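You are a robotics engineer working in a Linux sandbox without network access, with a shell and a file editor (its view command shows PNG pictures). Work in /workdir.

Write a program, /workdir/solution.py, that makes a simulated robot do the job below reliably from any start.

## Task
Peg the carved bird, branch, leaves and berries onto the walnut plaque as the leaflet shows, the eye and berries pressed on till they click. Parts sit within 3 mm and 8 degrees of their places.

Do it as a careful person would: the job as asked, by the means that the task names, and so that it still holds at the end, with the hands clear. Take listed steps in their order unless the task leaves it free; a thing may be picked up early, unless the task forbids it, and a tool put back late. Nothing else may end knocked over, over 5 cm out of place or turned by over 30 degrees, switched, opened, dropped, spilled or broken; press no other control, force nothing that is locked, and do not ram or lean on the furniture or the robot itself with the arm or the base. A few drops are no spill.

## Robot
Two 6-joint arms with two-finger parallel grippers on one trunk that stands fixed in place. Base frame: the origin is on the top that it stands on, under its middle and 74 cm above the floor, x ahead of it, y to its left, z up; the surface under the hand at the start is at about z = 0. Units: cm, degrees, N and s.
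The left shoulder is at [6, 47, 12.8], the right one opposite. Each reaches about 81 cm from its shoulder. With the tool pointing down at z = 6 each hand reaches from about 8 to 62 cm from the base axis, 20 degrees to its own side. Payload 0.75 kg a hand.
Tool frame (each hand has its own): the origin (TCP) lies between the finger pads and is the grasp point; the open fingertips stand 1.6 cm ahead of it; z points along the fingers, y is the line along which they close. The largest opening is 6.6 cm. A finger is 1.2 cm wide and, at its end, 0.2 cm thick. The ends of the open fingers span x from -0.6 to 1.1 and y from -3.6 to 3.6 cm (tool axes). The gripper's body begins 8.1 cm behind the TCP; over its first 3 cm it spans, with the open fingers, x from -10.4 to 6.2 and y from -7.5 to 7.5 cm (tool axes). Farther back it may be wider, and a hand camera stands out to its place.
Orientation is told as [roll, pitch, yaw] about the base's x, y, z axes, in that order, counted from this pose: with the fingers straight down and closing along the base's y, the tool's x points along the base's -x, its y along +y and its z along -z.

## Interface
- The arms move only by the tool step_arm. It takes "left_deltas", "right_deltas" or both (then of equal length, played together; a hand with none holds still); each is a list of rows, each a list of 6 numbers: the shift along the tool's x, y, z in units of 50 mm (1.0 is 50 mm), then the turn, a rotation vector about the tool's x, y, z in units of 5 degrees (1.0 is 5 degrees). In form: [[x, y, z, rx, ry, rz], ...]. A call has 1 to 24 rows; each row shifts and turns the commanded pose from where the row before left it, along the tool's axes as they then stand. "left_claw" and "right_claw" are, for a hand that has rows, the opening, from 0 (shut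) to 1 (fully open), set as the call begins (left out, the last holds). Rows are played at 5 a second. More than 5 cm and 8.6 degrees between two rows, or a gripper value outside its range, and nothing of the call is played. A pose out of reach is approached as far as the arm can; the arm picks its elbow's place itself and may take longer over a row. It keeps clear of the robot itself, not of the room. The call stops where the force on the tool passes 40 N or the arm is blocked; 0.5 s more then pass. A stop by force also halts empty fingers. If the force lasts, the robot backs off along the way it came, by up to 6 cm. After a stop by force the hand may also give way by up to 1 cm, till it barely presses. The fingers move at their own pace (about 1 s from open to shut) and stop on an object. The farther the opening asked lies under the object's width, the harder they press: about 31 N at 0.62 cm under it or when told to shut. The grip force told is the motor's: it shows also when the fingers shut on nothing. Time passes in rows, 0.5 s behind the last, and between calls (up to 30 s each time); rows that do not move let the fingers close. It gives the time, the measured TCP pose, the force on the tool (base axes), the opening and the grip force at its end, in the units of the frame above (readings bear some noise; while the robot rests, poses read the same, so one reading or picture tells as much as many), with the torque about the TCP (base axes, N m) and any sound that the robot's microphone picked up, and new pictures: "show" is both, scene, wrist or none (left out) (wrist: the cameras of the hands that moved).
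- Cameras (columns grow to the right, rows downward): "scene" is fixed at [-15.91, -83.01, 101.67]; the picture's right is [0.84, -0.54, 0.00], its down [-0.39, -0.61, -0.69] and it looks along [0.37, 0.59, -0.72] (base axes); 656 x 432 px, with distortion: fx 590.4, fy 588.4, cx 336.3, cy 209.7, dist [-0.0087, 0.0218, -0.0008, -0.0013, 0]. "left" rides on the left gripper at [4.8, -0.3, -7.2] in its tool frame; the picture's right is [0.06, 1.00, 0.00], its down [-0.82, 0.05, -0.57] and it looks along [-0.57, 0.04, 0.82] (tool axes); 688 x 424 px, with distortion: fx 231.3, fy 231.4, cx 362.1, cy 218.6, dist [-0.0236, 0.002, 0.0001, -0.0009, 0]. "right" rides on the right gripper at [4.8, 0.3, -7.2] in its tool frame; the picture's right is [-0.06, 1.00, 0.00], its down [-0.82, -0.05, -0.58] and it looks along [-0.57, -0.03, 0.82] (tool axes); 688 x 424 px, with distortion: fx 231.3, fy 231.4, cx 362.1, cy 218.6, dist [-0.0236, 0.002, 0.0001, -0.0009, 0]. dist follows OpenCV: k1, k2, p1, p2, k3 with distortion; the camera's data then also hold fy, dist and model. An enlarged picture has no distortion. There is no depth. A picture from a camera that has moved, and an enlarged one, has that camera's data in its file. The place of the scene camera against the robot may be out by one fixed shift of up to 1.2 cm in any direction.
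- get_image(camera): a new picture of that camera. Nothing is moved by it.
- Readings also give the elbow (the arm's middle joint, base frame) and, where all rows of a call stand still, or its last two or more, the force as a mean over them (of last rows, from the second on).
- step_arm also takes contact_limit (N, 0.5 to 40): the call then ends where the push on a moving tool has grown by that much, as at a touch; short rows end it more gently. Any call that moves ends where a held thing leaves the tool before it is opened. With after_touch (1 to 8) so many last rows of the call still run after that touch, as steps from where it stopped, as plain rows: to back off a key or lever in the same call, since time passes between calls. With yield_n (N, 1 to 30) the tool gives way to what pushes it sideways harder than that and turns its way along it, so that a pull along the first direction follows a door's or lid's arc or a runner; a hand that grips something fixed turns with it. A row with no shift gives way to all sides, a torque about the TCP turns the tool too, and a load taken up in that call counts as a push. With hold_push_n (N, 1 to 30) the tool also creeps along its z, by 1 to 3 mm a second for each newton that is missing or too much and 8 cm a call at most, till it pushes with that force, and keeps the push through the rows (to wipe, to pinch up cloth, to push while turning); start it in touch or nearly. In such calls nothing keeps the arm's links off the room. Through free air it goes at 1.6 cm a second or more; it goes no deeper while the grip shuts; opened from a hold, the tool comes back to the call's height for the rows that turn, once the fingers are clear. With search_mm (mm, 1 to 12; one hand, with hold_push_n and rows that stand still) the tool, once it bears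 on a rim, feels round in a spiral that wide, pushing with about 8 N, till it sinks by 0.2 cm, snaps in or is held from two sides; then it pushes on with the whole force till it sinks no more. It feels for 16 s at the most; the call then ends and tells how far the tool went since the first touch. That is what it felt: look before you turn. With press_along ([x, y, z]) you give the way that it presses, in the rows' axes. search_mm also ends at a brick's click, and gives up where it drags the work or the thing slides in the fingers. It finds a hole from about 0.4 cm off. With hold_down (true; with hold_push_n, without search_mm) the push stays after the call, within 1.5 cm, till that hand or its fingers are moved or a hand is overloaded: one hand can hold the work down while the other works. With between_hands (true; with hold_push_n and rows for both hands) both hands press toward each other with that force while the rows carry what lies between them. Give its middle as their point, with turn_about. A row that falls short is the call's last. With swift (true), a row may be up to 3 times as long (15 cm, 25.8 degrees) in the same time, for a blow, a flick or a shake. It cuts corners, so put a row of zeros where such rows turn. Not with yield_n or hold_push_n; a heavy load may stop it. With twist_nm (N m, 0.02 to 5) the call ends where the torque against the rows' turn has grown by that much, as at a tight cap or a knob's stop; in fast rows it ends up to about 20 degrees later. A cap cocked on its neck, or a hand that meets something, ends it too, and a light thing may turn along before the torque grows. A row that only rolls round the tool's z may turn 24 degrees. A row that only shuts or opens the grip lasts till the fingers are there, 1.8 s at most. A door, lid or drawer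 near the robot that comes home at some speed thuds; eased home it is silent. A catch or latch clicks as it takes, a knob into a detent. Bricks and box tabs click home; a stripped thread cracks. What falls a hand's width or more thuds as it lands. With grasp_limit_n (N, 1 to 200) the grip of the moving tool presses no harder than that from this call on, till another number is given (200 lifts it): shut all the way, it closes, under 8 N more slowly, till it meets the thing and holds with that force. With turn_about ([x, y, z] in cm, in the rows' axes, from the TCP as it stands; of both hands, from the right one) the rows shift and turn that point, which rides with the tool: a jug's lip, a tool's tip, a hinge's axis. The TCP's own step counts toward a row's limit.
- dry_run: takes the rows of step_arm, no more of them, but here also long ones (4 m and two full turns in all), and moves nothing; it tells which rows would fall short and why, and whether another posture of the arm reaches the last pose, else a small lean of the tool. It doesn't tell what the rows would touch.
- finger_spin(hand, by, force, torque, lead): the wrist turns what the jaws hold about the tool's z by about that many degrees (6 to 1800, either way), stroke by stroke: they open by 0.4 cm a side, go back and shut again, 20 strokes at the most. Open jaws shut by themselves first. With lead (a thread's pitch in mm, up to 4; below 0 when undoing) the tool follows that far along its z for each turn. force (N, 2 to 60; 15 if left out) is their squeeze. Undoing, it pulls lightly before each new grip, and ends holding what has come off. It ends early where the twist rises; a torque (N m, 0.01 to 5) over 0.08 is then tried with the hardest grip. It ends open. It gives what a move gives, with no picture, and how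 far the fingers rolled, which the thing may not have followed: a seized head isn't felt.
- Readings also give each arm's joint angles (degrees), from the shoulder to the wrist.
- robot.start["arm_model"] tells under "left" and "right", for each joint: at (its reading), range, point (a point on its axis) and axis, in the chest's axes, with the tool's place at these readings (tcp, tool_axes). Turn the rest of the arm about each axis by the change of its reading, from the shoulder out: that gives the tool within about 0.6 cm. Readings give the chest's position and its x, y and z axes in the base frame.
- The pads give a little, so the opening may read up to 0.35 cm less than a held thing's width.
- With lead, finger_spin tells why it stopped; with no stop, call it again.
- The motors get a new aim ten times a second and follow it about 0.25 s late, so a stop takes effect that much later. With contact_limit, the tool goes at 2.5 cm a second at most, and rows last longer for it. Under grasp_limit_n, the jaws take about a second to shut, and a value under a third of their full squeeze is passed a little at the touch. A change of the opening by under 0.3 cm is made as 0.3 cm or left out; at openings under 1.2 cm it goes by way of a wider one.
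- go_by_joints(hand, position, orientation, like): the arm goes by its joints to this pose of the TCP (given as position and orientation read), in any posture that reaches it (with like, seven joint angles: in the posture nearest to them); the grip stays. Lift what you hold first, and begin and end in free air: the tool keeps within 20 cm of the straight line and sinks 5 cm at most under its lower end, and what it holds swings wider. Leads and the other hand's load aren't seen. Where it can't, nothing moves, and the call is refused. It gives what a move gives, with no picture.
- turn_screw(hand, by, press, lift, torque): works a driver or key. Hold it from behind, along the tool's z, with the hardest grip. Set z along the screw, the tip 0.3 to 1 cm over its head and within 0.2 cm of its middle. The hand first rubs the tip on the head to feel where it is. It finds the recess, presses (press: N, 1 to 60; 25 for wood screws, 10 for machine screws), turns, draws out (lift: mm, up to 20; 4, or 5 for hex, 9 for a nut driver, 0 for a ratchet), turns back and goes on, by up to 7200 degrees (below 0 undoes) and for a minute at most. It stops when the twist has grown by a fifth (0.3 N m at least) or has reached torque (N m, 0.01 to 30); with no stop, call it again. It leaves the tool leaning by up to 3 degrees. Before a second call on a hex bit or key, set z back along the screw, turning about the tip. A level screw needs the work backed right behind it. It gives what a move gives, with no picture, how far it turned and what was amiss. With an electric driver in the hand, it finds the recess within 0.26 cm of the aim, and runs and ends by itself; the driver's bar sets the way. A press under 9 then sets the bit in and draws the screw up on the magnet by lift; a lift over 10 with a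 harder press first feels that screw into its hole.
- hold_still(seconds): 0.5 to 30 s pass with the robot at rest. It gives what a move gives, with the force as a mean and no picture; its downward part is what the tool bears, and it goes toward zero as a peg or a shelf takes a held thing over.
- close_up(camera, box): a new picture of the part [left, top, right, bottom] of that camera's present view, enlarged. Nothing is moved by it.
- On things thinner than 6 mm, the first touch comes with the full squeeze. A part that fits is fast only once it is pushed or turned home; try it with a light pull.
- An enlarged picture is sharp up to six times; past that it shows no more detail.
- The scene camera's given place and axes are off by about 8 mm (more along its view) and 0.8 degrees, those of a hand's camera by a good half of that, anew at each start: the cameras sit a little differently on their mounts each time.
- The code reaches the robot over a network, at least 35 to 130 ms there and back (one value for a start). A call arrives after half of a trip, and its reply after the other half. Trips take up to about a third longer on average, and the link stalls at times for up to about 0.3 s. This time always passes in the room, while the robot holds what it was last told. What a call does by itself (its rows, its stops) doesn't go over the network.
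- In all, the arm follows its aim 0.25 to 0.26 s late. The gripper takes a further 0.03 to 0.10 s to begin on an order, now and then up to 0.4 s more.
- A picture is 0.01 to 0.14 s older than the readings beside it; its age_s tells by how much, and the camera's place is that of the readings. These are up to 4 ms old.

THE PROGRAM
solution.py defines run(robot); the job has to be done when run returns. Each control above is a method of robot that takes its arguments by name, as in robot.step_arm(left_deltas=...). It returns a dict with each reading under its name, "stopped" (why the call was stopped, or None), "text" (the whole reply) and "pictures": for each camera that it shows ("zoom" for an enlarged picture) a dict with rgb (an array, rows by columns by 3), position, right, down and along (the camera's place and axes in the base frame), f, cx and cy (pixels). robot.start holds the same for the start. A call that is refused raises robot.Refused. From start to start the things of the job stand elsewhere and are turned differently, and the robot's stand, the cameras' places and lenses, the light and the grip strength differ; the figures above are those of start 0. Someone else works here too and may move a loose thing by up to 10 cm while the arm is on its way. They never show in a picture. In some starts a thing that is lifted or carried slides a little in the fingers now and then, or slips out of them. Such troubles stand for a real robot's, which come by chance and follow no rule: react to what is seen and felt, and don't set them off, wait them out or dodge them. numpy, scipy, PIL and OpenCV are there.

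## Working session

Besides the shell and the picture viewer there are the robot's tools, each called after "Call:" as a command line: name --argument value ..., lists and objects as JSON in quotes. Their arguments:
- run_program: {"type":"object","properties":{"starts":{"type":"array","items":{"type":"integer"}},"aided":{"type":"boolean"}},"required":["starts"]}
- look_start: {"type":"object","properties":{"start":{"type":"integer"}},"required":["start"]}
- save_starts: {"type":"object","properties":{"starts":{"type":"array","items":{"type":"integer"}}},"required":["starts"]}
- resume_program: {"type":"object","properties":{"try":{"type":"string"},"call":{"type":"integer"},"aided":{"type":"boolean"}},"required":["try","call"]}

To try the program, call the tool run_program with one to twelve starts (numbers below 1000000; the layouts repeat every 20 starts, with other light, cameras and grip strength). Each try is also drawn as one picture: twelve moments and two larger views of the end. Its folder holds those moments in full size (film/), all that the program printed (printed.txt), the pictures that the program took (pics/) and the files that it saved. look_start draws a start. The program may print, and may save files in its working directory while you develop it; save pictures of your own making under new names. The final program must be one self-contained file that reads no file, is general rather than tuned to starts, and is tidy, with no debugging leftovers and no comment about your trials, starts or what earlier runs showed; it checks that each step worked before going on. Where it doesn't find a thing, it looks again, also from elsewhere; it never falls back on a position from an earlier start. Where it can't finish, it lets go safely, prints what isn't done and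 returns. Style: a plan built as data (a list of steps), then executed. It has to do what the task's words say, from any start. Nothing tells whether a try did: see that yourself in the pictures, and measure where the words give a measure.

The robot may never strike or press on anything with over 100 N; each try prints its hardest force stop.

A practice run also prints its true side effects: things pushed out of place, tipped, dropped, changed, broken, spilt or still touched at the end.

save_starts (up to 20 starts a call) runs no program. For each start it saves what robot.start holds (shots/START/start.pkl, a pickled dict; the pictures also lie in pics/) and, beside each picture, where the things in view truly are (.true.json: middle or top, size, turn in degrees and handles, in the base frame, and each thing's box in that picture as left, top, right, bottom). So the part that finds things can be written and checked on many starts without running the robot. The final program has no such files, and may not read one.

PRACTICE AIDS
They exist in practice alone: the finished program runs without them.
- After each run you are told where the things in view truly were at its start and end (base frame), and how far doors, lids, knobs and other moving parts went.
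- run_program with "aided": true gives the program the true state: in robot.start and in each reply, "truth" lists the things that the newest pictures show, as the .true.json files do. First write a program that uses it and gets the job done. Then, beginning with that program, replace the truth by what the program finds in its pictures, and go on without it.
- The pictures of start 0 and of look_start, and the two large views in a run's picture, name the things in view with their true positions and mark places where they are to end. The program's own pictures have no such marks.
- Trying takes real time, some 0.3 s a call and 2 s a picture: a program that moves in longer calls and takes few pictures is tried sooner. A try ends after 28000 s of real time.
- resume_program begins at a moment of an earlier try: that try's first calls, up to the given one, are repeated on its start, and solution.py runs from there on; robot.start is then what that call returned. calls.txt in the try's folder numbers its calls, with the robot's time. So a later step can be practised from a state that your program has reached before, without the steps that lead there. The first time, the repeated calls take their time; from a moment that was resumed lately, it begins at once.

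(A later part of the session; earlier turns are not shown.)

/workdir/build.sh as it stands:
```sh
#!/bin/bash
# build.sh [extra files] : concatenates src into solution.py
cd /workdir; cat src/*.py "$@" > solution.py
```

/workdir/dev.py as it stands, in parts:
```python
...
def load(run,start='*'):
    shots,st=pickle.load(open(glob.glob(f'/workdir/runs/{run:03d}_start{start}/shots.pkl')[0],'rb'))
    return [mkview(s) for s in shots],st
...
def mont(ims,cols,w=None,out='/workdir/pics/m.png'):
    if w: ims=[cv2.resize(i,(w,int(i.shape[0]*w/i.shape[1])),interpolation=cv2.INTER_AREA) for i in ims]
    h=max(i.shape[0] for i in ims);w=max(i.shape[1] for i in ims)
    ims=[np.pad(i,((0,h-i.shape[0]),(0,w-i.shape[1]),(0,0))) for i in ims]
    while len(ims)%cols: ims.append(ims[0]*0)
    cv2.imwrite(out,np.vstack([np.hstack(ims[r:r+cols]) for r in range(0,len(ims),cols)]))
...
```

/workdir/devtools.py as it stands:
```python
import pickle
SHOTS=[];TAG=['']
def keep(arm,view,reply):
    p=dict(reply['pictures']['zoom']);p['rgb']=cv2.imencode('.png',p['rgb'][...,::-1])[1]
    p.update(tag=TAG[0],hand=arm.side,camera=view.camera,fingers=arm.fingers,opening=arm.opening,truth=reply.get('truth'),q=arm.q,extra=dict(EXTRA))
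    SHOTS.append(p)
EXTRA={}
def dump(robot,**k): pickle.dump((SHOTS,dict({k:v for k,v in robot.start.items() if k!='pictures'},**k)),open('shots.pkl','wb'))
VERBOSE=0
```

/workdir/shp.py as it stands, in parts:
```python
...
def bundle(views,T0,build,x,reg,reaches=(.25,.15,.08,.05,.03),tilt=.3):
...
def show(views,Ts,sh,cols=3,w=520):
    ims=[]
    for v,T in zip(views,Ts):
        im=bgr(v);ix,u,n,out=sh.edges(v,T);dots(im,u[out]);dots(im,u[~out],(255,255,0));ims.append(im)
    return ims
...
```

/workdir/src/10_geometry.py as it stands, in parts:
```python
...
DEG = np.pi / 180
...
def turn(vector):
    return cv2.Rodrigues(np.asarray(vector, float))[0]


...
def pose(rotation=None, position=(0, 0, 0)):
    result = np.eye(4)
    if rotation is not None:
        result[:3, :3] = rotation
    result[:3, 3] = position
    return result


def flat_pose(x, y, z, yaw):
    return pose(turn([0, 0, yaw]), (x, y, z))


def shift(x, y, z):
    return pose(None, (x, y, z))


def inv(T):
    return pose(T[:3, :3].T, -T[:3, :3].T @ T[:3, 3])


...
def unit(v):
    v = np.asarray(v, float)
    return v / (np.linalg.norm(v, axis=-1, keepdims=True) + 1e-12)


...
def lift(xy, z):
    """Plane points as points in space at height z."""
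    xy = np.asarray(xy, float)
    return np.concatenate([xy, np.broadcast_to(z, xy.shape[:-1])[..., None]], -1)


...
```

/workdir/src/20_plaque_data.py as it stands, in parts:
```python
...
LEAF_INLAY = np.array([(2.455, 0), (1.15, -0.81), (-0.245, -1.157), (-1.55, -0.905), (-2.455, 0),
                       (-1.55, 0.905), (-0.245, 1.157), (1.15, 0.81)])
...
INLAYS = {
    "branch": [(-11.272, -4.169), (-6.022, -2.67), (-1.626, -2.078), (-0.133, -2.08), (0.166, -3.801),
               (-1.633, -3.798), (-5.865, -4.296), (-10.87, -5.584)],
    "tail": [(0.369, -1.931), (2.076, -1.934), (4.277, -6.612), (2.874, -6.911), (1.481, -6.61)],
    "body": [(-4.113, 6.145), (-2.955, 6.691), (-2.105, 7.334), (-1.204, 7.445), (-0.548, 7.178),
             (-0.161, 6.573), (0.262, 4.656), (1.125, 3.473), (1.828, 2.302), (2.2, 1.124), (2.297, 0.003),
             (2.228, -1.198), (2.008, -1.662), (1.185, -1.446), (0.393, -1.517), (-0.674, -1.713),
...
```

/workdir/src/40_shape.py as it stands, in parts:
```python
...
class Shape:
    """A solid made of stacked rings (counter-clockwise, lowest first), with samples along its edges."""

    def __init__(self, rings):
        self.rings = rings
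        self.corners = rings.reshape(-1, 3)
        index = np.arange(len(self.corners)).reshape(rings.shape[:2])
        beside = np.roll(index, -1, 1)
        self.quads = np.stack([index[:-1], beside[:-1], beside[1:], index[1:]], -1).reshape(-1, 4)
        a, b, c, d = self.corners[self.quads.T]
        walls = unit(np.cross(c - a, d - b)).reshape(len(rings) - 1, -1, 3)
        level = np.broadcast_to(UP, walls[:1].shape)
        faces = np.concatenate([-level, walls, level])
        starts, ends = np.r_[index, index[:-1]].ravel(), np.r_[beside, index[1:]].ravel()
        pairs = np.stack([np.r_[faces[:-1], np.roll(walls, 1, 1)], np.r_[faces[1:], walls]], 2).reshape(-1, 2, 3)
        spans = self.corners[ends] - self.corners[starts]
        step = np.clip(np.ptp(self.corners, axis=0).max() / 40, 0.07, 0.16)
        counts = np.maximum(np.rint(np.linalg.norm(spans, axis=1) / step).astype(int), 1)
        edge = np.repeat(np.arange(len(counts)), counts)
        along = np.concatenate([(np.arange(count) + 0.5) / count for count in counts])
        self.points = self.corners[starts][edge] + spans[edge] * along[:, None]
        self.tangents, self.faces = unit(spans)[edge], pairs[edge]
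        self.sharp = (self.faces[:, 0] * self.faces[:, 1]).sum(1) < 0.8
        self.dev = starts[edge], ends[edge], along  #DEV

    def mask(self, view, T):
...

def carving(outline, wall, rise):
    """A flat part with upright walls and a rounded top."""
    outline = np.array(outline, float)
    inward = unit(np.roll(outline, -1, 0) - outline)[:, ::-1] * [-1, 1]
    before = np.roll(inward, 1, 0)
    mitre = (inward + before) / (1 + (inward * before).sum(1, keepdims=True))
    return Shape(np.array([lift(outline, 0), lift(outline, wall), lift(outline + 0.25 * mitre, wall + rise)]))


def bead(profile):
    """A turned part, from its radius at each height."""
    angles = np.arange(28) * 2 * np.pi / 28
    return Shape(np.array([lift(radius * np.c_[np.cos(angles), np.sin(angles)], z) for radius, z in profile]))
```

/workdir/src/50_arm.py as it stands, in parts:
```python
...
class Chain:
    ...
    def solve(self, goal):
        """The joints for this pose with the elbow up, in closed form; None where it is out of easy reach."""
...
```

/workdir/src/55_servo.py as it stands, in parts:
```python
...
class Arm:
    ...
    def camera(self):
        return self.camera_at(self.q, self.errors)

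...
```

View /workdir/pics/m.png

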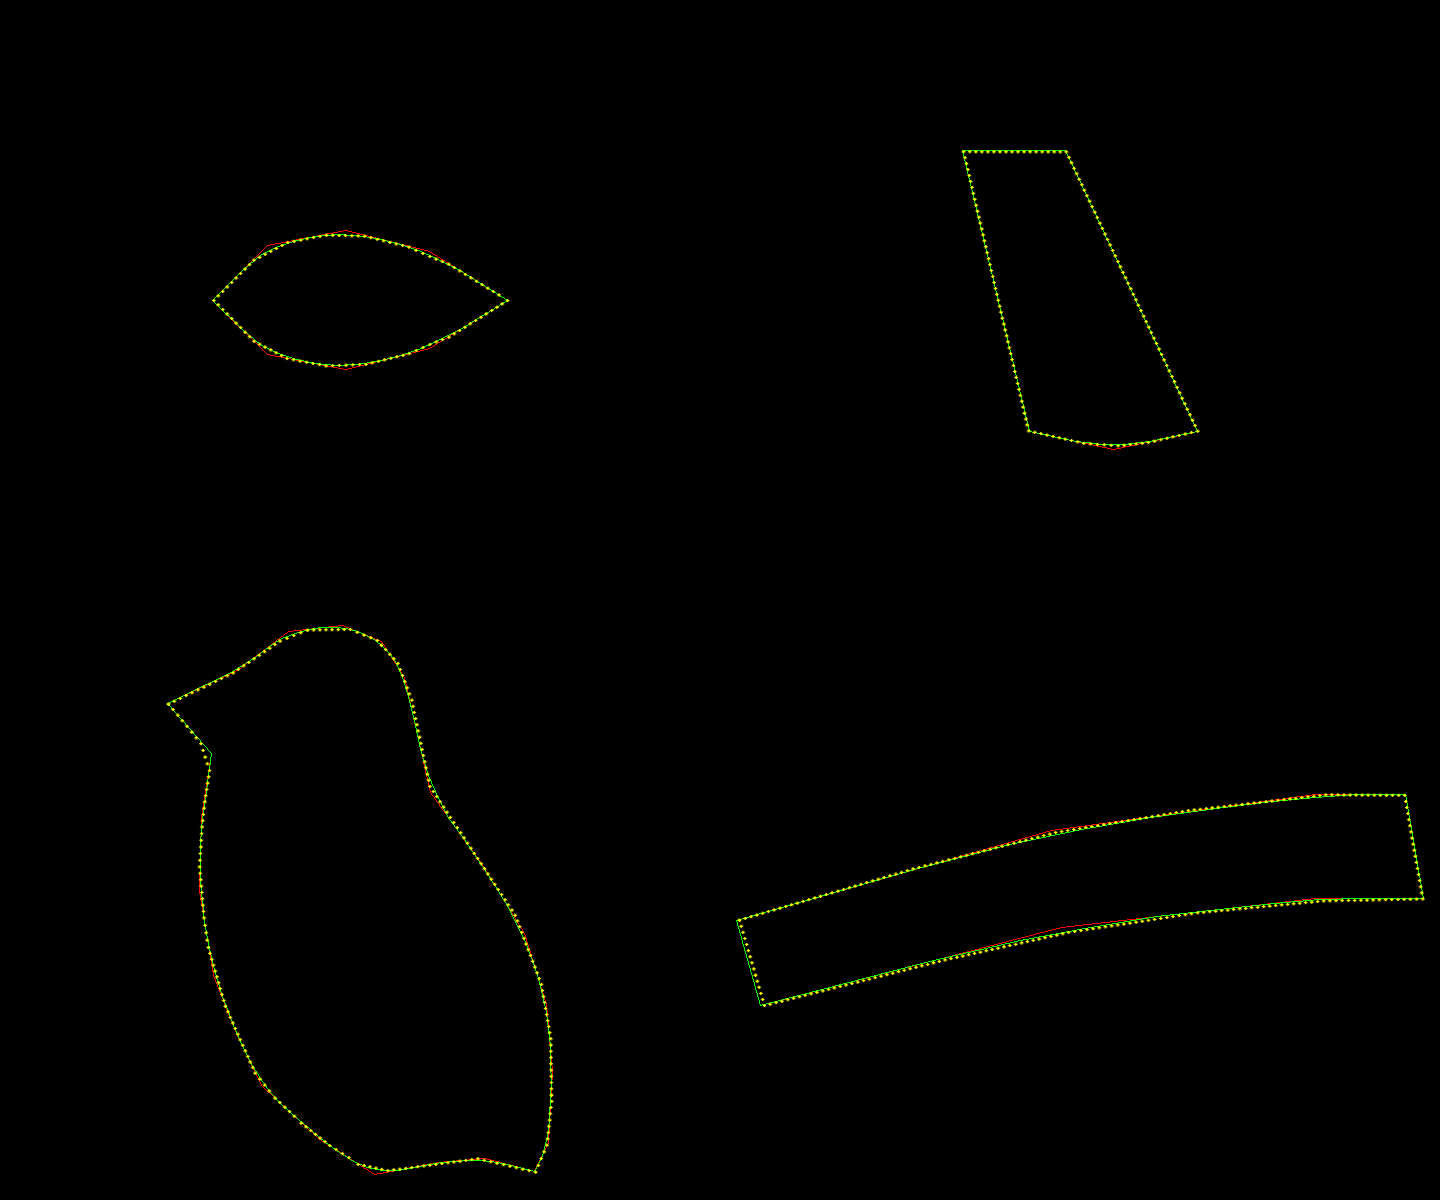

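```bash
cd /workdir && python3 - <<'E'
s=open('src/40_shape.py').read()
s=s.replace("def __init__(self, rings):","def __init__(self, rings, rounded=False):")
s=s.replace("        self.dev =","        if rounded:\n            self.sharp &= np.maximum(starts, ends)[edge] < index[-1, 0]\n        self.dev =")
a=s.index("def carving");b=s.index("def bead")
s=s[:a]+'''def carving(polygon, wall, rise=0.25):
    """A flat part with upright walls and a rounded top; its outline cuts the polygon's blunt corners."""
    polygon = np.array(polygon, float)[::-1]
    outline = []
    for before, corner, after in zip(np.roll(polygon, 1, 0), polygon, np.roll(polygon, -1, 0)):
        blunt = unit(corner - before) @ unit(after - corner) > 0.45
        outline += [corner + (before - corner) / 4, corner + (after - corner) / 4] if blunt else [corner]
    inward = unit(np.roll(outline, -1, 0) - outline)[:, ::-1] * [-1, 1]
    before = np.roll(inward, 1, 0)
    mitre = (inward + before) / (1 + (inward * before).sum(1, keepdims=True))
    return Shape(np.array([lift(outline, 0), lift(outline, wall), lift(outline + 0.25 * mitre, wall + rise)]), True)


'''+s[b:]
open('src/40_shape.py','w').write(s)
s=open('src/20_plaque_data.py').read()
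s=s.replace("(-0.161, 6.573), (0.262, 4.656), (1.125, 3.473),","(-0.161, 6.573), (0.2, 4.937), (0.262, 4.656), (1.125, 3.473),")
open('src/20_plaque_data.py','w').write(s)
E
cat > shp2.py <<'E'
from shp import *
A,_=load(12,6);B,_=load(11,2);C,_=load(11,7)
g=lambda V,t:[v for v in V if v.tag==t]
out=pickle.load(open('shp1.pkl','rb'));res={};ims=[]
al={'leaf':(0.285,0.049,0.015),'tail':(2.124,-4.002,-0.006),'body':(-1.163,3.162,-0.013),'branch':(-5.388,-3.394,0.006)}
for V,tag in((A,'body'),(A,'tail'),(B,'leaf'),(B,'branch')):
    vs=g(V,tag);T0=out[tag][3]@inv(flat_pose(*al[tag][:2],0,al[tag][2]));I=np.array(LEAF_INLAY if tag=='leaf' else INLAYS[tag]);c=I.mean(0)
    x0=np.array([out[tag][1][0],.25,1.,0.])
    def build(x): return carving((I-c)*x[2]+c,x[0],x[1])
    x,Ts,T=bundle(vs,T0,build,x0,lambda x:(x-x0)/[.3,.1,.01,1],reaches=(.15,.08,.05,.03));print(tag,x);res[tag]=(Ts,T)
    if tag=='branch': ims+=show(vs[2::4],Ts[2::4],build(x))
W=(np.array([(975,452),(905,410),(845,340),(820,262),(836,210),(880,196),(930,232),(972,305),(992,385)])-[900,300])/50*[1,-1]
vs=g(A,'wing');x0=np.r_[W.ravel(),1.,.25];build=lambda x:carving(x[:18].reshape(-1,2),x[18],x[19])
x,Ts,T=bundle(vs,out['wing'][3],build,x0,lambda x:(x-x0)/.2);print('wing',x[:18].reshape(-1,2).round(3).tolist(),x[18:],np.ptp(x[:18].reshape(-1,2),axis=0));res['wing']=(Ts,T,x)
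ims+=show(vs[2::4],Ts[2::4],build(x))
vs=g(A,'eye');x0=np.array([.47,.47,.78,.28,1.]);build=lambda x:bead([(x[0],0),(x[1],x[2]),(x[3],x[4])])
x,Ts,T=bundle(vs,flat_pose(37.5+.3,21.3,1.2,0)@shift(*(out['body'][3][:3,3]-[26.3,19.8,1.2]))@shift(-.3,0,0),build,x0,lambda x:(x-x0)/.1,reaches=(.5,.4,.25,.15,.08,.04,.02));print('eye',x,T[:3,3]);ims+=show(vs[1::3],Ts[1::3],build(x))[:3];res['eye']=(Ts,T)
pickle.dump(res,open('shp2.pkl','wb'));mont(ims,3,520)
E
python3 shp2.py
```

```text
res [0.284 0.561] part [-0.001 -0.002 -0.003  0.001  0.002 -0.001] cam sd [0.01  0.013 0.02  0.001 0.001 0.001]
body [1.233 0.239 1.002 0.   ]
res [0.392 0.887] part [-0.016 -0.003  0.006 -0.001  0.002 -0.   ] cam sd [0.013 0.024 0.013 0.002 0.001 0.001]
tail [1.109 0.248 1.    0.   ]
res [0.244 0.612] part [ 0.005  0.003  0.033 -0.001  0.    -0.   ] cam sd [0.04  0.021 0.025 0.001 0.002 0.001]
leaf [1.102 0.234 0.998 0.   ]
res [0.29 0.58] part [ 0.008  0.011 -0.051  0.001 -0.001 -0.   ] cam sd [0.015 0.027 0.03  0.001 0.001 0.001]
branch [1.237 0.247 0.999 0.   ]
res [0.182 0.429] part [-0.01   0.013  0.005  0.001 -0.001  0.01 ] cam sd [0.01  0.014 0.01  0.001 0.001 0.001]
wing [[1.587, -3.099], [-0.101, -2.11], [-1.123, -0.677], [-1.518, 0.546], [-1.301, 1.736], [-0.388, 2.128], [0.613, 1.417], [1.511, -0.1], [1.802, -1.691]] [0.996 0.244] [3.32  5.228]
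res [0.372 0.948] part [-0.163  0.379  0.009 -0.002 -0.003  0.089] cam sd [0.034 0.027 0.015 0.001 0.002 0.001]
eye [0.487 0.498 0.751 0.303 0.985] [37.312 21.672  1.217]
```

View /workdir/pics/m.png

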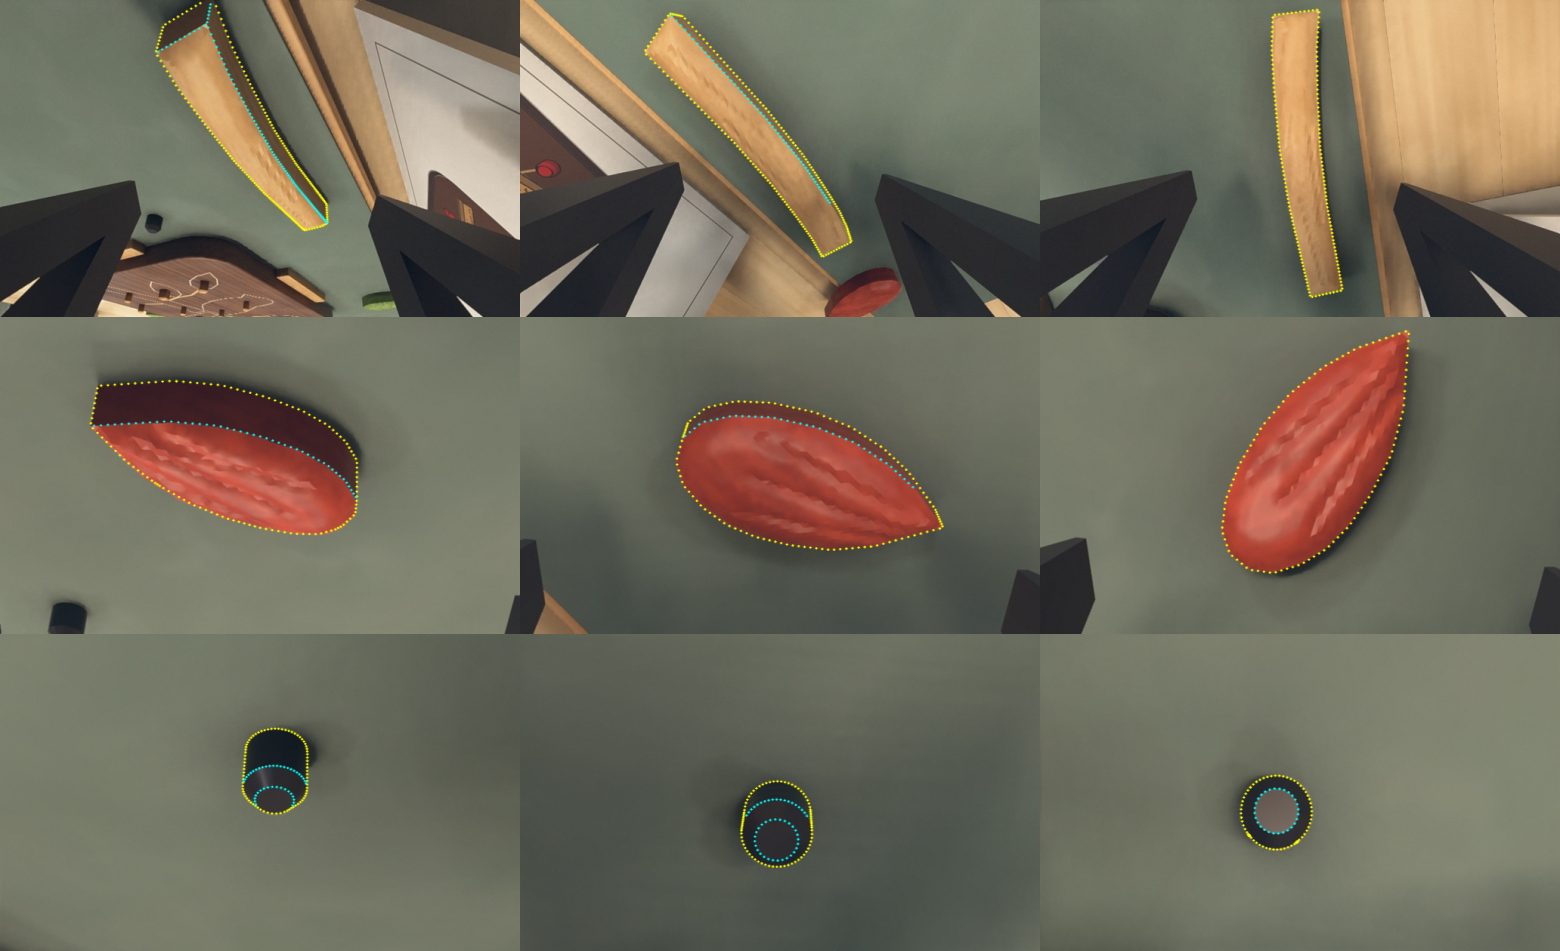

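```bash
cd /workdir && cat > shp3.py <<'E'
from shp import *
A,sa=load(12,6);B,sb=load(11,2);C,sc=load(11,7)
g=lambda V,t:[v for v in V if v.tag==t]
ims=[]
def tri(vs):
    M=np.zeros((3,3));b=np.zeros(3)
    for v in vs:
        m=(np.log(v.rgb[...,0]+12)-np.log(v.rgb[...,1]+12)>.6);u=np.argwhere(m)[:,::-1].mean(0);d=unit(v.camera[:3,:3]@[*((u-v.centre)/v.f),1]);P=np.eye(3)-np.outer(d,d);M+=P;b+=P@v.camera[:3,3]
    return np.linalg.solve(M,b)
x0=np.array([.65,.8,.17,.8,1.15,.56,1.55,1.62]);build=lambda x:bead([(x[0],0),(x[1],x[2]),(x[3],x[4]),(x[5],x[6]),(.05,x[7])])
vs=g(B,'berry');c=tri(vs);x,Ts,T=bundle(vs,shift(*c[:2],1.2),build,x0,lambda x:(x-x0)/.1,reaches=(.15,.08,.04,.02,.02));print('berry',x)
ims+=show(vs[::3],Ts[::3],build(x))
vs=g(C,'berryside')[:7];c=tri(vs)
best=None
for yaw in np.arange(0,360,10):
    T0=flat_pose(*c,yaw*DEG)@pose(turn([0,90*DEG,0]))@shift(0,0,-.78);s=0
    for v in vs:
        m=(np.log(v.rgb[...,0]+12)-np.log(v.rgb[...,1]+12)>.6);S=build(x).mask(v,inv(v.camera)@T0)>0;s+=(m&S).sum()/(m|S).sum()
    if best is None or s>best[0]: best=(s,T0)
x,Ts,T=bundle(vs,best[1],build,x,lambda x:(x-x0)/.1,reaches=(.15,.08,.04,.02,.02),tilt=10);print('berry',x,T)
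ims+=show(vs[:6],Ts[:6],build(x))
mont([i[:,134:554] for i in ims],5,340)
E
python3 shp3.py
```

```text
/workdir/shp3.py:8: RuntimeWarning: Mean of empty slice.
  m=(np.log(v.rgb[...,0]+12)-np.log(v.rgb[...,1]+12)>.6);u=np.argwhere(m)[:,::-1].mean(0);d=unit(v.camera[:3,:3]@[*((u-v.centre)/v.f),1]);P=np.eye(3)-np.outer(d,d);M+=P;b+=P@v.camera[:3,3]
numpy/_core/_methods.py:136: RuntimeWarning: invalid value encountered in divide
  ret = um.true_divide(
/workdir/src/40_shape.py:33: RuntimeWarning: invalid value encountered in cast
  pixels = np.rint(view.project(apply(T, self.corners)) * 16).astype(np.int32)
Traceback (most recent call last):
  File "/workdir/shp3.py", line 11, in <module>
    vs=g(B,'berry');c=tri(vs);x,Ts,T=bundle(vs,shift(*c[:2],1.2),build,x0,lambda x:(x-x0)/.1,reaches=(.15,.08,.04,.02,.02));print('berry',x)
                                     ~~~~~~^^^^^^^^^^^^^^^^^^^^^^^^^^^^^^^^^^^^^^^^^^^^^^^^^^^^^^^^^^^^^^^^^^^^^^^^^^^^^^^^
  File "/workdir/shp.py", line 17, in bundle
    sh=build(x);ms=[gmatch(v,sh,Tof(y,i),max(2,reach*v.f/Tof(y,i)[2,3])) for i,v in enumerate(views)]
                    ~~~~~~^^^^^^^^^^^^^^^^^^^^^^^^^^^^^^^^^^^^^^^^^^^^^^
  File "/workdir/shp.py", line 9, in gmatch
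    g=sum(sample(feat(v),u[:,None]+k*t[:,None]+n[:,None]*off[:,None]) for k in(-2,0,2))/3
      ~~~^^^^^^^^^^^^^^^^^^^^^^^^^^^^^^^^^^^^^^^^^^^^^^^^^^^^^^^^^^^^^^^^^^^^^^^^^^^^^^
  File "/workdir/shp.py", line 9, in <genexpr>
    g=sum(sample(feat(v),u[:,None]+k*t[:,None]+n[:,None]*off[:,None]) for k in(-2,0,2))/3
          ~~~~~~^^^^^^^^^^^^^^^^^^^^^^^^^^^^^^^^^^^^^^^^^^^^^^^^^^^^^
  File "/workdir/src/30_view.py", line 35, in sample
    return cv2.remap(image, pixels[..., 0], pixels[..., 1], cv2.INTER_CUBIC, borderMode=cv2.BORDER_REPLICATE)
           ~~~~~~~~~^^^^^^^^^^^^^^^^^^^^^^^^^^^^^^^^^^^^^^^^^^^^^^^^^^^^^^^^^^^^^^^^^^^^^^^^^^^^^^^^^^^^^^^^^
cv2.error: OpenCV(4.12.0) /io/opencv/modules/imgproc/src/imgwarp.cpp:1703: error: (-215:Assertion failed) !_map1.empty() in function 'remap'
```

View /workdir/pics/m.png

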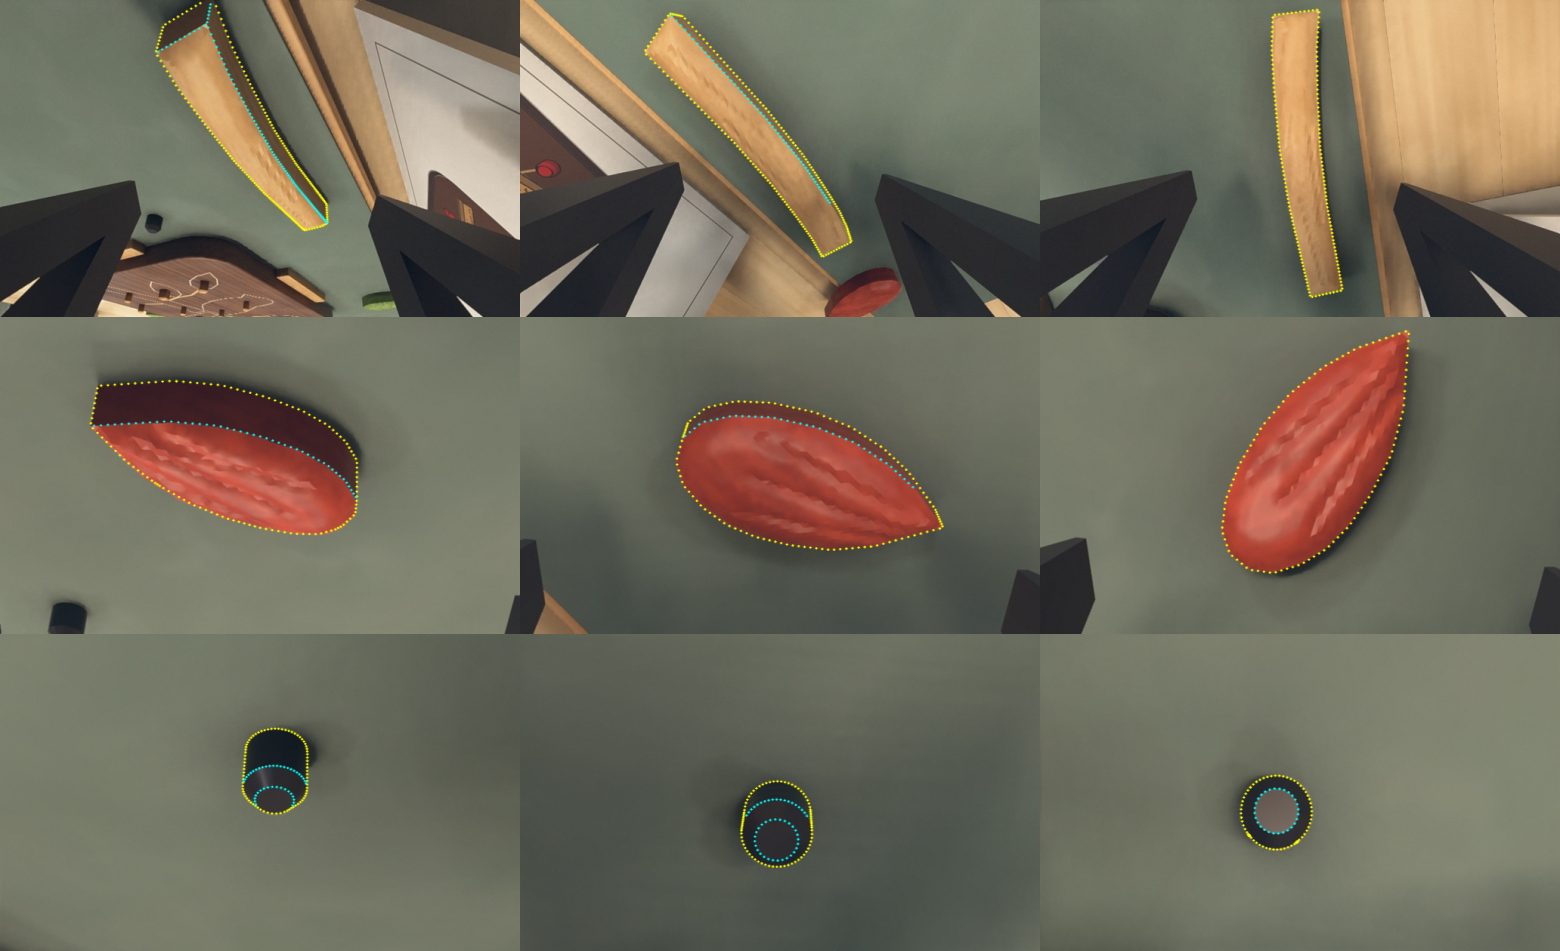

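```bash
cd /workdir && sed -i "s/^vs=g(B,'berry');/print([int((np.log(v.rgb[...,0]+12)-np.log(v.rgb[...,1]+12)>.6).sum()) for v in g(B,'berry')],[(t['centre']) for v in g(B,'berry') for t in v.s['truth'] if t['name']=='wooden berry'])\nvs=[v for v in g(B,'berry') if (np.log(v.rgb[...,0]+12)-np.log(v.rgb[...,1]+12)>.6).sum()>8000];/" shp3.py && python3 shp3.py
```

```text
[0, 0, 0, 9381, 9289, 9342, 5571, 3972] [[50.7, -17.2, 2.0], [41.6, -29.5, 2.0], [48.0, -31.2, 2.0], [50.7, -17.2, 2.0], [41.6, -29.5, 2.0], [48.0, -31.2, 2.0], [50.7, -17.2, 2.0], [41.6, -29.5, 2.0], [48.0, -31.2, 2.0], [50.7, -17.2, 2.0], [41.6, -29.5, 2.0], [48.0, -31.2, 2.0], [50.7, -17.2, 2.0], [41.6, -29.5, 2.0], [48.0, -31.2, 2.0], [50.7, -17.2, 2.0], [41.6, -29.5, 2.0], [48.0, -31.2, 2.0], [50.7, -17.2, 2.0], [41.6, -29.5, 2.0], [48.0, -31.2, 2.0], [50.7, -17.2, 2.0], [41.6, -29.5, 2.0], [48.0, -31.2, 2.0]]
res [0.171 0.74 ] part [ 0.045  0.073 -0.001 -0.002  0.002 -0.067] cam sd [0.001 0.001 0.002 0.    0.    0.   ]
berry [0.663 0.792 0.091 0.821 1.082 0.62  1.513 1.62 ]
res [0.562 1.651] part [ 0.092 -0.007  0.051 -0.02  -0.001 -0.034] cam sd [0.024 0.028 0.024 0.001 0.001 0.   ]
berry [0.712 0.772 0.015 0.807 1.024 0.599 1.449 1.519] [[ -0.013   0.36   -0.933  56.86 ]
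 [  0.032  -0.932  -0.361 -26.843]
 [ -0.999  -0.034   0.001   1.02 ]
 [  0.      0.      0.      1.   ]]
```

```bash
cd /workdir && cat > t.py <<'E'
from dev import *
B,sb=load(11,2)
for i in range(42,58):
    v=B[i];T=v.camera@v.s['fingers'];print(i,v.tag,T[:3,3],np.degrees(v.s['q']).round())
E
python3 t.py; sed -n 84,118p runs/011_start2/calls.txt | tr '\n' ';'
```

```text
42 leafunder [19.071 -3.363  6.624] [  69.   44.   58.   12.  104. -159.]
43 leafunder [18.274 -9.109  6.678] [ 61.   7. 120.  37.  42. -86.]
44 leafunder [13.421 -6.6    6.756] [ 94.  15. 108. -36.  57.  99.]
45 leafunder [16.636 -5.864  5.576] [ 76.  20.  97.   0.  62. 158.]
46 leafunder [16.8   -5.919  5.727] [76. 20. 97. -1. 63. 51.]
47 leafunder [16.605 -5.994  5.484] [ 77.  20.  98.  -1.  62. -54.]
48 leafunder [16.655 -6.017  5.454] [  76.   20.   98.   -0.   61. -162.]
49 leafunder [16.016 -8.004  5.145] [  79.    5.  124.  -14.   25. -158.]
50 leafunder [15.616 -4.925  4.836] [ 86.  25.  92. -19.  69. -73.]
51 leafunder [18.788 -3.446  4.494] [ 69.  46.  59.  11. 102.   9.]
52 leafunder [19.077 -6.999  4.472] [ 58.  19. 107.  38.  55.  85.]
53 berry [ 48.761 -16.825   8.156] [ 34.  65.  12.   6. 122. -67.]
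54 berry [ 48.488 -17.271   6.889] [ 33.  62.  22.   7. 117. -58.]
55 berry [ 48.69  -16.948   7.975] [ 34.  64.  15.   4. 121. -39.]
56 berry [ 48.576 -16.838   6.069] [  34.   63.   21.    4.  117. -176.]
57 berry [ 48.566 -16.857   6.079] [  34.   63.   21.    4.  116. -176.]
84 148.3 s close_up;85 151.3 s step_arm;86 151.5 s close_up;87 154.5 s step_arm;88 154.6 s close_up;89 157.6 s step_arm;90 157.8 s close_up;91 160.8 s step_arm;92 160.9 s close_up;93 162.3 s step_arm;94 165.9 s step_arm;95 168.8 s step_arm;96 174.2 s step_arm;97 176.0 s step_arm;98 176.1 s close_up;99 179.9 s step_arm;100 180.1 s close_up;101 184.4 s step_arm;102 184.5 s close_up;103 187.9 s step_arm;104 188.1 s close_up;105 191.7 s step_arm;106 191.8 s close_up;107 195.4 s step_arm;108 195.6 s close_up;109 199.2 s step_arm;110 199.3 s close_up;111 200.9 s step_arm;112 201.1 s close_up;113 204.4 s step_arm;114 204.6 s close_up;115 208.2 s step_arm;116 208.3 s close_up;117 212.2 s step_arm;118 212.3 s close_up;
```

View /workdir/pics/m.png

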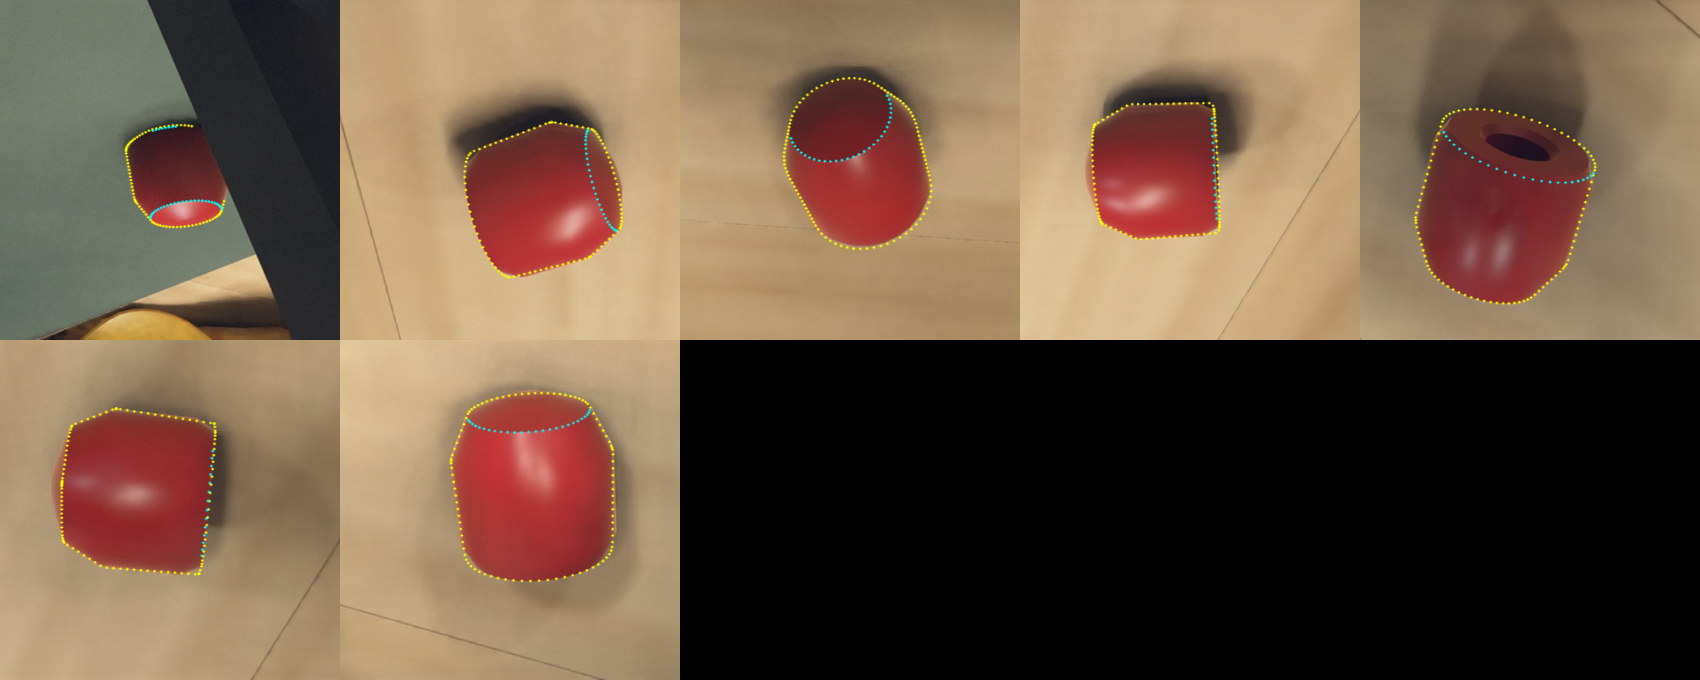

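```bash
cd /workdir && cat > e5.py <<'E'
def run(robot):
    print({k:v for k,v in robot.start.items() if k in('right_position','right_joint angles','text')})
    r=robot.hold_still(seconds=.5);print(r['right_position'],r['right_joint angles'])
E
./build.sh devtools.py e5.py; ls runs/011_start2; ls runs/011_start2/film
```

```text
calls.txt
film
film.png
pics
printed.txt
shots.pkl
solution.py
00_0s.png
01_20s.png
02_41s.png
03_64s.png
04_85s.png
05_102s.png
06_128s.png
07_154s.png
08_188s.png
09_223s.png
10_264s.png
11_304s.png
```

Call:
resume_program --try "011_start2" --call 94

```text
start 2: the program ran to its end; ended at 167 s after 1 calls; force stops 0; side effects: none; picture: runs/013_start2/film.png
truly, at the start (base frame, cm): carved branch middle [49.3, 17.9, 2.0], turned 76.0 degrees; carved bird body middle [14.8, 5.6, 1.2], turned 94.0 degrees; carved tail middle [25.9, 29.4, 2.0], turned -44.0 degrees; carved wing middle [51.1, 28.4, 1.9], turned 67.0 degrees; carved leaf middle [15.8, -16.6, 0.8], turned 129.0 degrees; carved leaf middle [25.1, -22.9, 2.0], turned 105.0 degrees; carved leaf middle [16.5, -6.0, 0.8], turned -72.0 degrees; carved leaf middle [26.7, -30.3, 2.0], turned -85.0 degrees; carved leaf middle [49.2, -6.8, 2.0], turned 8.0 degrees; eye bead middle [39.6, 15.7, 1.7], turned -104.0 degrees; wooden berry middle [50.7, -17.2, 2.0], turned -101.0 degrees; wooden berry middle [41.6, -29.5, 2.0], turned -164.0 degrees; wooden berry middle [48.0, -31.2, 2.0], turned -54.0 degrees; walnut plaque middle [32.7, 0.0, 2.6], turned -90.0 degrees; bird plaque project board middle [36.2, 0.0, 1.0], turned -90.0 degrees; leaflet middle [63.5, 0.0, 13.3], turned -90.0 degrees
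truly, at the end (base frame, cm): carved branch middle [49.3, 17.9, 2.0], turned 76.0 degrees; carved bird body middle [14.8, 5.6, 1.2], turned 94.0 degrees; carved tail middle [25.9, 29.4, 2.0], turned -44.0 degrees; carved wing middle [51.1, 28.4, 1.9], turned 67.0 degrees; carved leaf middle [15.8, -16.6, 0.8], turned 129.0 degrees; carved leaf middle [25.1, -22.9, 2.0], turned 105.0 degrees; carved leaf middle [16.5, -6.0, 0.8], turned -72.0 degrees; carved leaf middle [26.7, -30.3, 2.0], turned -85.0 degrees; carved leaf middle [49.2, -6.8, 2.0], turned 8.0 degrees; eye bead middle [39.6, 15.7, 1.7], turned -104.0 degrees; wooden berry middle [50.7, -17.2, 2.0], turned -101.0 degrees; wooden berry middle [41.6, -29.5, 2.0], turned -164.0 degrees; wooden berry middle [48.0, -31.2, 2.0], turned -54.0 degrees; duster middle [28.5, -44.2, 1.9], its own corners [[37.2, -44.5, 0.1], [25.9, -50.6, 0.1], [28.7, -39.4, 0.1], [35.0, -42.8, 3.6]], 17% lying open; walnut plaque middle [32.7, 0.0, 2.6], turned -90.0 degrees; bird plaque project board middle [36.2, 0.0, 1.0], turned -90.0 degrees
{'text': "time_s: 165.9\nleft_position: [25.29, 33.08, 22.31]\nleft_orientation: [0.6, 1.9, 2.8]\nleft_contact_force: [1.7, -1.7, 0.0]\nleft_torque: [0.04, -0.05, -0.02]\nleft_gripper_width: 6.61\nleft_finger_force: 0.0\nleft_joint angles: [35.3, -21.7, 0.0, 112.9, 0.7, 90.7, 38.0]\nleft_elbow: [1.49, 50.21, 42.9]\nright_position: [25.94, -31.75, 21.61]\nright_orientation: [0.2, -0.4, 2.6]\nright_contact_force: [-9.0, -4.8, -8.4]\nright_torque: [0.33, -0.2, -0.04]\nright_gripper_width: 6.61\nright_finger_force: 0.1\nright_joint angles: [37.4, -20.7, 0.0, 113.3, -0.1, 87.0, 34.8]\nright_elbow: [1.99, -50.11, 43.0]\nright joints allow a turn about the tool's z of: [140.0, -210.0]\nchest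 position: [0.01, 0.01, 12.8]\nchest axes: [[1.0, 0.0, 0.0], [0.0, 1.0, 0.0], [0.0, 0.0, 1.0]]", 'right_position': [25.94, -31.75, 21.61], 'right_joint angles': [37.4, -20.7, 0.0, 113.3, -0.1, 87.0, 34.8]}
[25.97, -31.75, 21.64] [37.4, -20.7, 0.0, 113.2, -0.1, 87.0, 34.8]
```

Call:
resume_program --try "011_start2" --call 96

```text
start 2: the program ran to its end; ended at 175 s after 1 calls; force stops 0; side effects: none; picture: runs/014_start2/film.png
truly, at the start (base frame, cm): carved branch middle [49.3, 17.9, 2.0], turned 76.0 degrees; carved bird body middle [14.8, 5.6, 1.2], turned 94.0 degrees; carved tail middle [25.9, 29.4, 2.0], turned -44.0 degrees; carved wing middle [51.1, 28.4, 1.9], turned 67.0 degrees; carved leaf middle [15.8, -16.6, 0.8], turned 129.0 degrees; carved leaf middle [25.1, -22.9, 2.0], turned 105.0 degrees; carved leaf middle [16.5, -6.0, 0.8], turned -72.0 degrees; carved leaf middle [26.7, -30.3, 2.0], turned -85.0 degrees; carved leaf middle [49.2, -6.8, 2.0], turned 8.0 degrees; eye bead middle [39.6, 15.7, 1.7], turned -104.0 degrees; wooden berry middle [50.7, -17.2, 2.0], turned -101.0 degrees; wooden berry middle [41.6, -29.5, 2.0], turned -164.0 degrees; wooden berry middle [48.0, -31.2, 2.0], turned -54.0 degrees; walnut plaque middle [32.7, 0.0, 2.6], turned -90.0 degrees; bird plaque project board middle [36.2, 0.0, 1.0], turned -90.0 degrees; leaflet middle [63.5, 0.0, 13.3], turned -90.0 degrees
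truly, at the end (base frame, cm): carved branch middle [49.3, 17.9, 2.0], turned 76.0 degrees; carved bird body middle [14.8, 5.6, 1.2], turned 94.0 degrees; carved tail middle [25.9, 29.4, 2.0], turned -44.0 degrees; carved wing middle [51.1, 28.4, 1.9], turned 67.0 degrees; carved leaf middle [15.8, -16.6, 0.8], turned 129.0 degrees; carved leaf middle [25.1, -22.9, 2.0], turned 105.0 degrees; carved leaf middle [16.5, -6.0, 0.8], turned -72.0 degrees; carved leaf middle [26.7, -30.3, 2.0], turned -85.0 degrees; carved leaf middle [49.2, -6.8, 2.0], turned 8.0 degrees; wooden berry middle [50.7, -17.2, 2.0], turned -101.0 degrees; wooden berry middle [41.6, -29.5, 2.0], turned -164.0 degrees; wooden berry middle [48.0, -31.2, 2.0], turned -54.0 degrees; walnut plaque middle [32.7, 0.0, 2.6], turned -90.0 degrees; bird plaque project board middle [36.2, 0.0, 1.0], turned -90.0 degrees; duster middle [28.5, -44.2, 1.9], its own corners [[37.2, -44.5, 0.1], [25.9, -50.6, 0.1], [28.7, -39.4, 0.1], [35.0, -42.8, 3.6]], 17% lying open; leaflet middle [63.8, -6.1, 13.3], turned -89.0 degrees
{'text': "time_s: 174.2\nleft_position: [25.29, 33.08, 22.32]\nleft_orientation: [0.6, 1.9, 2.8]\nleft_contact_force: [1.4, -1.4, 0.1]\nleft_torque: [0.04, -0.04, -0.02]\nleft_gripper_width: 6.61\nleft_finger_force: 0.0\nleft_joint angles: [35.3, -21.7, 0.0, 112.9, 0.7, 90.7, 38.0]\nleft_elbow: [1.39, 50.21, 42.9]\nright_position: [17.76, -2.98, 7.67]\nright_orientation: [15.1, -18.3, -174.0]\nright_contact_force: [-8.2, -21.0, -2.7]\nright_torque: [0.31, -0.25, -0.06]\nright_gripper_width: 6.61\nright_finger_force: 0.1\nright_joint angles: [70.9, 38.7, 0.0, 63.8, 9.5, 99.0, -117.9]\nright_elbow: [13.69, -24.91, 32.5]\nright joints allow a turn about the tool's z of: [290.0, -50.0]\nchest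 position: [0.01, 0.01, 12.8]\nchest axes: [[1.0, 0.0, 0.0], [0.0, 1.0, 0.0], [0.0, 0.0, 1.0]]", 'right_position': [17.76, -2.98, 7.67], 'right_joint angles': [70.9, 38.7, 0.0, 63.8, 9.5, 99.0, -117.9]}
[17.8, -2.96, 7.68] [70.8, 38.8, 0.0, 63.7, 9.7, 99.1, -118.1]
```

```bash
cd /workdir && sed -n 118,130p runs/011_start2/calls.txt | tr '\n' ';'; cat > e5.py <<'E'
def run(robot):
    print([l for l in robot.start['text'].split('\n') if not l.startswith(('left','chest'))])
E
./build.sh devtools.py e5.py
```

```text
118 212.3 s close_up;119 213.9 s step_arm;120 216.5 s step_arm;121 218.1 s step_arm;122 221.0 s step_arm;123 221.1 s close_up;124 222.2 s step_arm;125 223.2 s step_arm;126 223.3 s close_up;127 224.6 s step_arm;128 224.7 s close_up;129 229.1 s step_arm;130 229.2 s close_up;
```

Call:
resume_program --try "011_start2" --call 122

```text
start 2: the program ran to its end; ended at 221 s after 0 calls; force stops 0; side effects: none; picture: runs/015_start2/film.png
truly, at the start (base frame, cm): carved branch middle [49.3, 17.9, 2.0], turned 76.0 degrees; carved bird body middle [14.8, 5.6, 1.2], turned 94.0 degrees; carved tail middle [25.9, 29.4, 2.0], turned -44.0 degrees; carved wing middle [51.1, 28.4, 1.9], turned 67.0 degrees; carved leaf middle [15.8, -16.6, 0.8], turned 129.0 degrees; carved leaf middle [25.1, -22.9, 2.0], turned 105.0 degrees; carved leaf middle [16.5, -6.0, 0.8], turned -72.0 degrees; carved leaf middle [26.7, -30.3, 2.0], turned -85.0 degrees; carved leaf middle [49.2, -6.8, 2.0], turned 8.0 degrees; eye bead middle [39.6, 15.7, 1.7], turned -104.0 degrees; wooden berry middle [50.7, -17.2, 2.0], turned -101.0 degrees; wooden berry middle [41.6, -29.5, 2.0], turned -164.0 degrees; wooden berry middle [48.0, -31.2, 2.0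], turned -54.0 degrees; walnut plaque middle [32.7, 0.0, 2.6], turned -90.0 degrees; bird plaque project board middle [36.2, 0.0, 1.0], turned -90.0 degrees; leaflet middle [63.5, 0.0, 13.3], turned -90.0 degrees
truly, at the end (base frame, cm): carved branch middle [49.3, 17.9, 2.0], turned 76.0 degrees; carved bird body middle [14.8, 5.6, 1.2], turned 94.0 degrees; carved tail middle [25.9, 29.4, 2.0], turned -44.0 degrees; carved wing middle [51.1, 28.4, 1.9], turned 67.0 degrees; carved leaf middle [15.8, -16.6, 0.8], turned 129.0 degrees; carved leaf middle [25.1, -22.9, 2.0], turned 105.0 degrees; carved leaf middle [16.5, -6.0, 0.8], turned -72.0 degrees; carved leaf middle [26.7, -30.3, 2.0], turned -85.0 degrees; carved leaf middle [49.2, -6.8, 2.0], turned 8.0 degrees; eye bead middle [39.6, 15.7, 1.7], turned -104.0 degrees; wooden berry middle [50.7, -17.2, 2.0], turned -101.0 degrees; wooden berry middle [48.0, -31.2, 2.0], turned -54.0 degrees; leaflet middle [63.8, -6.1, 13.3], turned -89.0 degrees; bird plaque project board middle [36.2, 0.0, 1.0], turned -90.0 degrees; walnut plaque middle [32.7, 0.0, 2.6], turned -90.0 degrees; duster middle [28.5, -44.2, 1.9], its own corners [[37.2, -44.5, 0.1], [25.9, -50.6, 0.1], [28.7, -39.4, 0.1], [35.0, -42.8, 3.6]], 17% lying open
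['time_s: 221.0', 'right_position: [48.61, -16.41, 7.69]', 'right_orientation: [20.0, 1.9, 103.3]', 'right_contact_force: [-2.0, -0.1, 1.0]', 'right_torque: [-0.06, 0.28, 0.01]', 'right_gripper_width: 6.61', 'right_finger_force: 0.1', 'right_joint angles: [33.7, 65.1, 0.0, 12.5, 6.1, 121.7, -67.0]', 'right_elbow: [30.69, -30.51, 20.0]', 'right hand out of reach, approached as far as the arm can: row 11 (row 11: the arm is stretched; short by 0.7 cm and 8.0 degrees)', "right joints allow a turn about the tool's z of: [240.0, -100.0]"]
```

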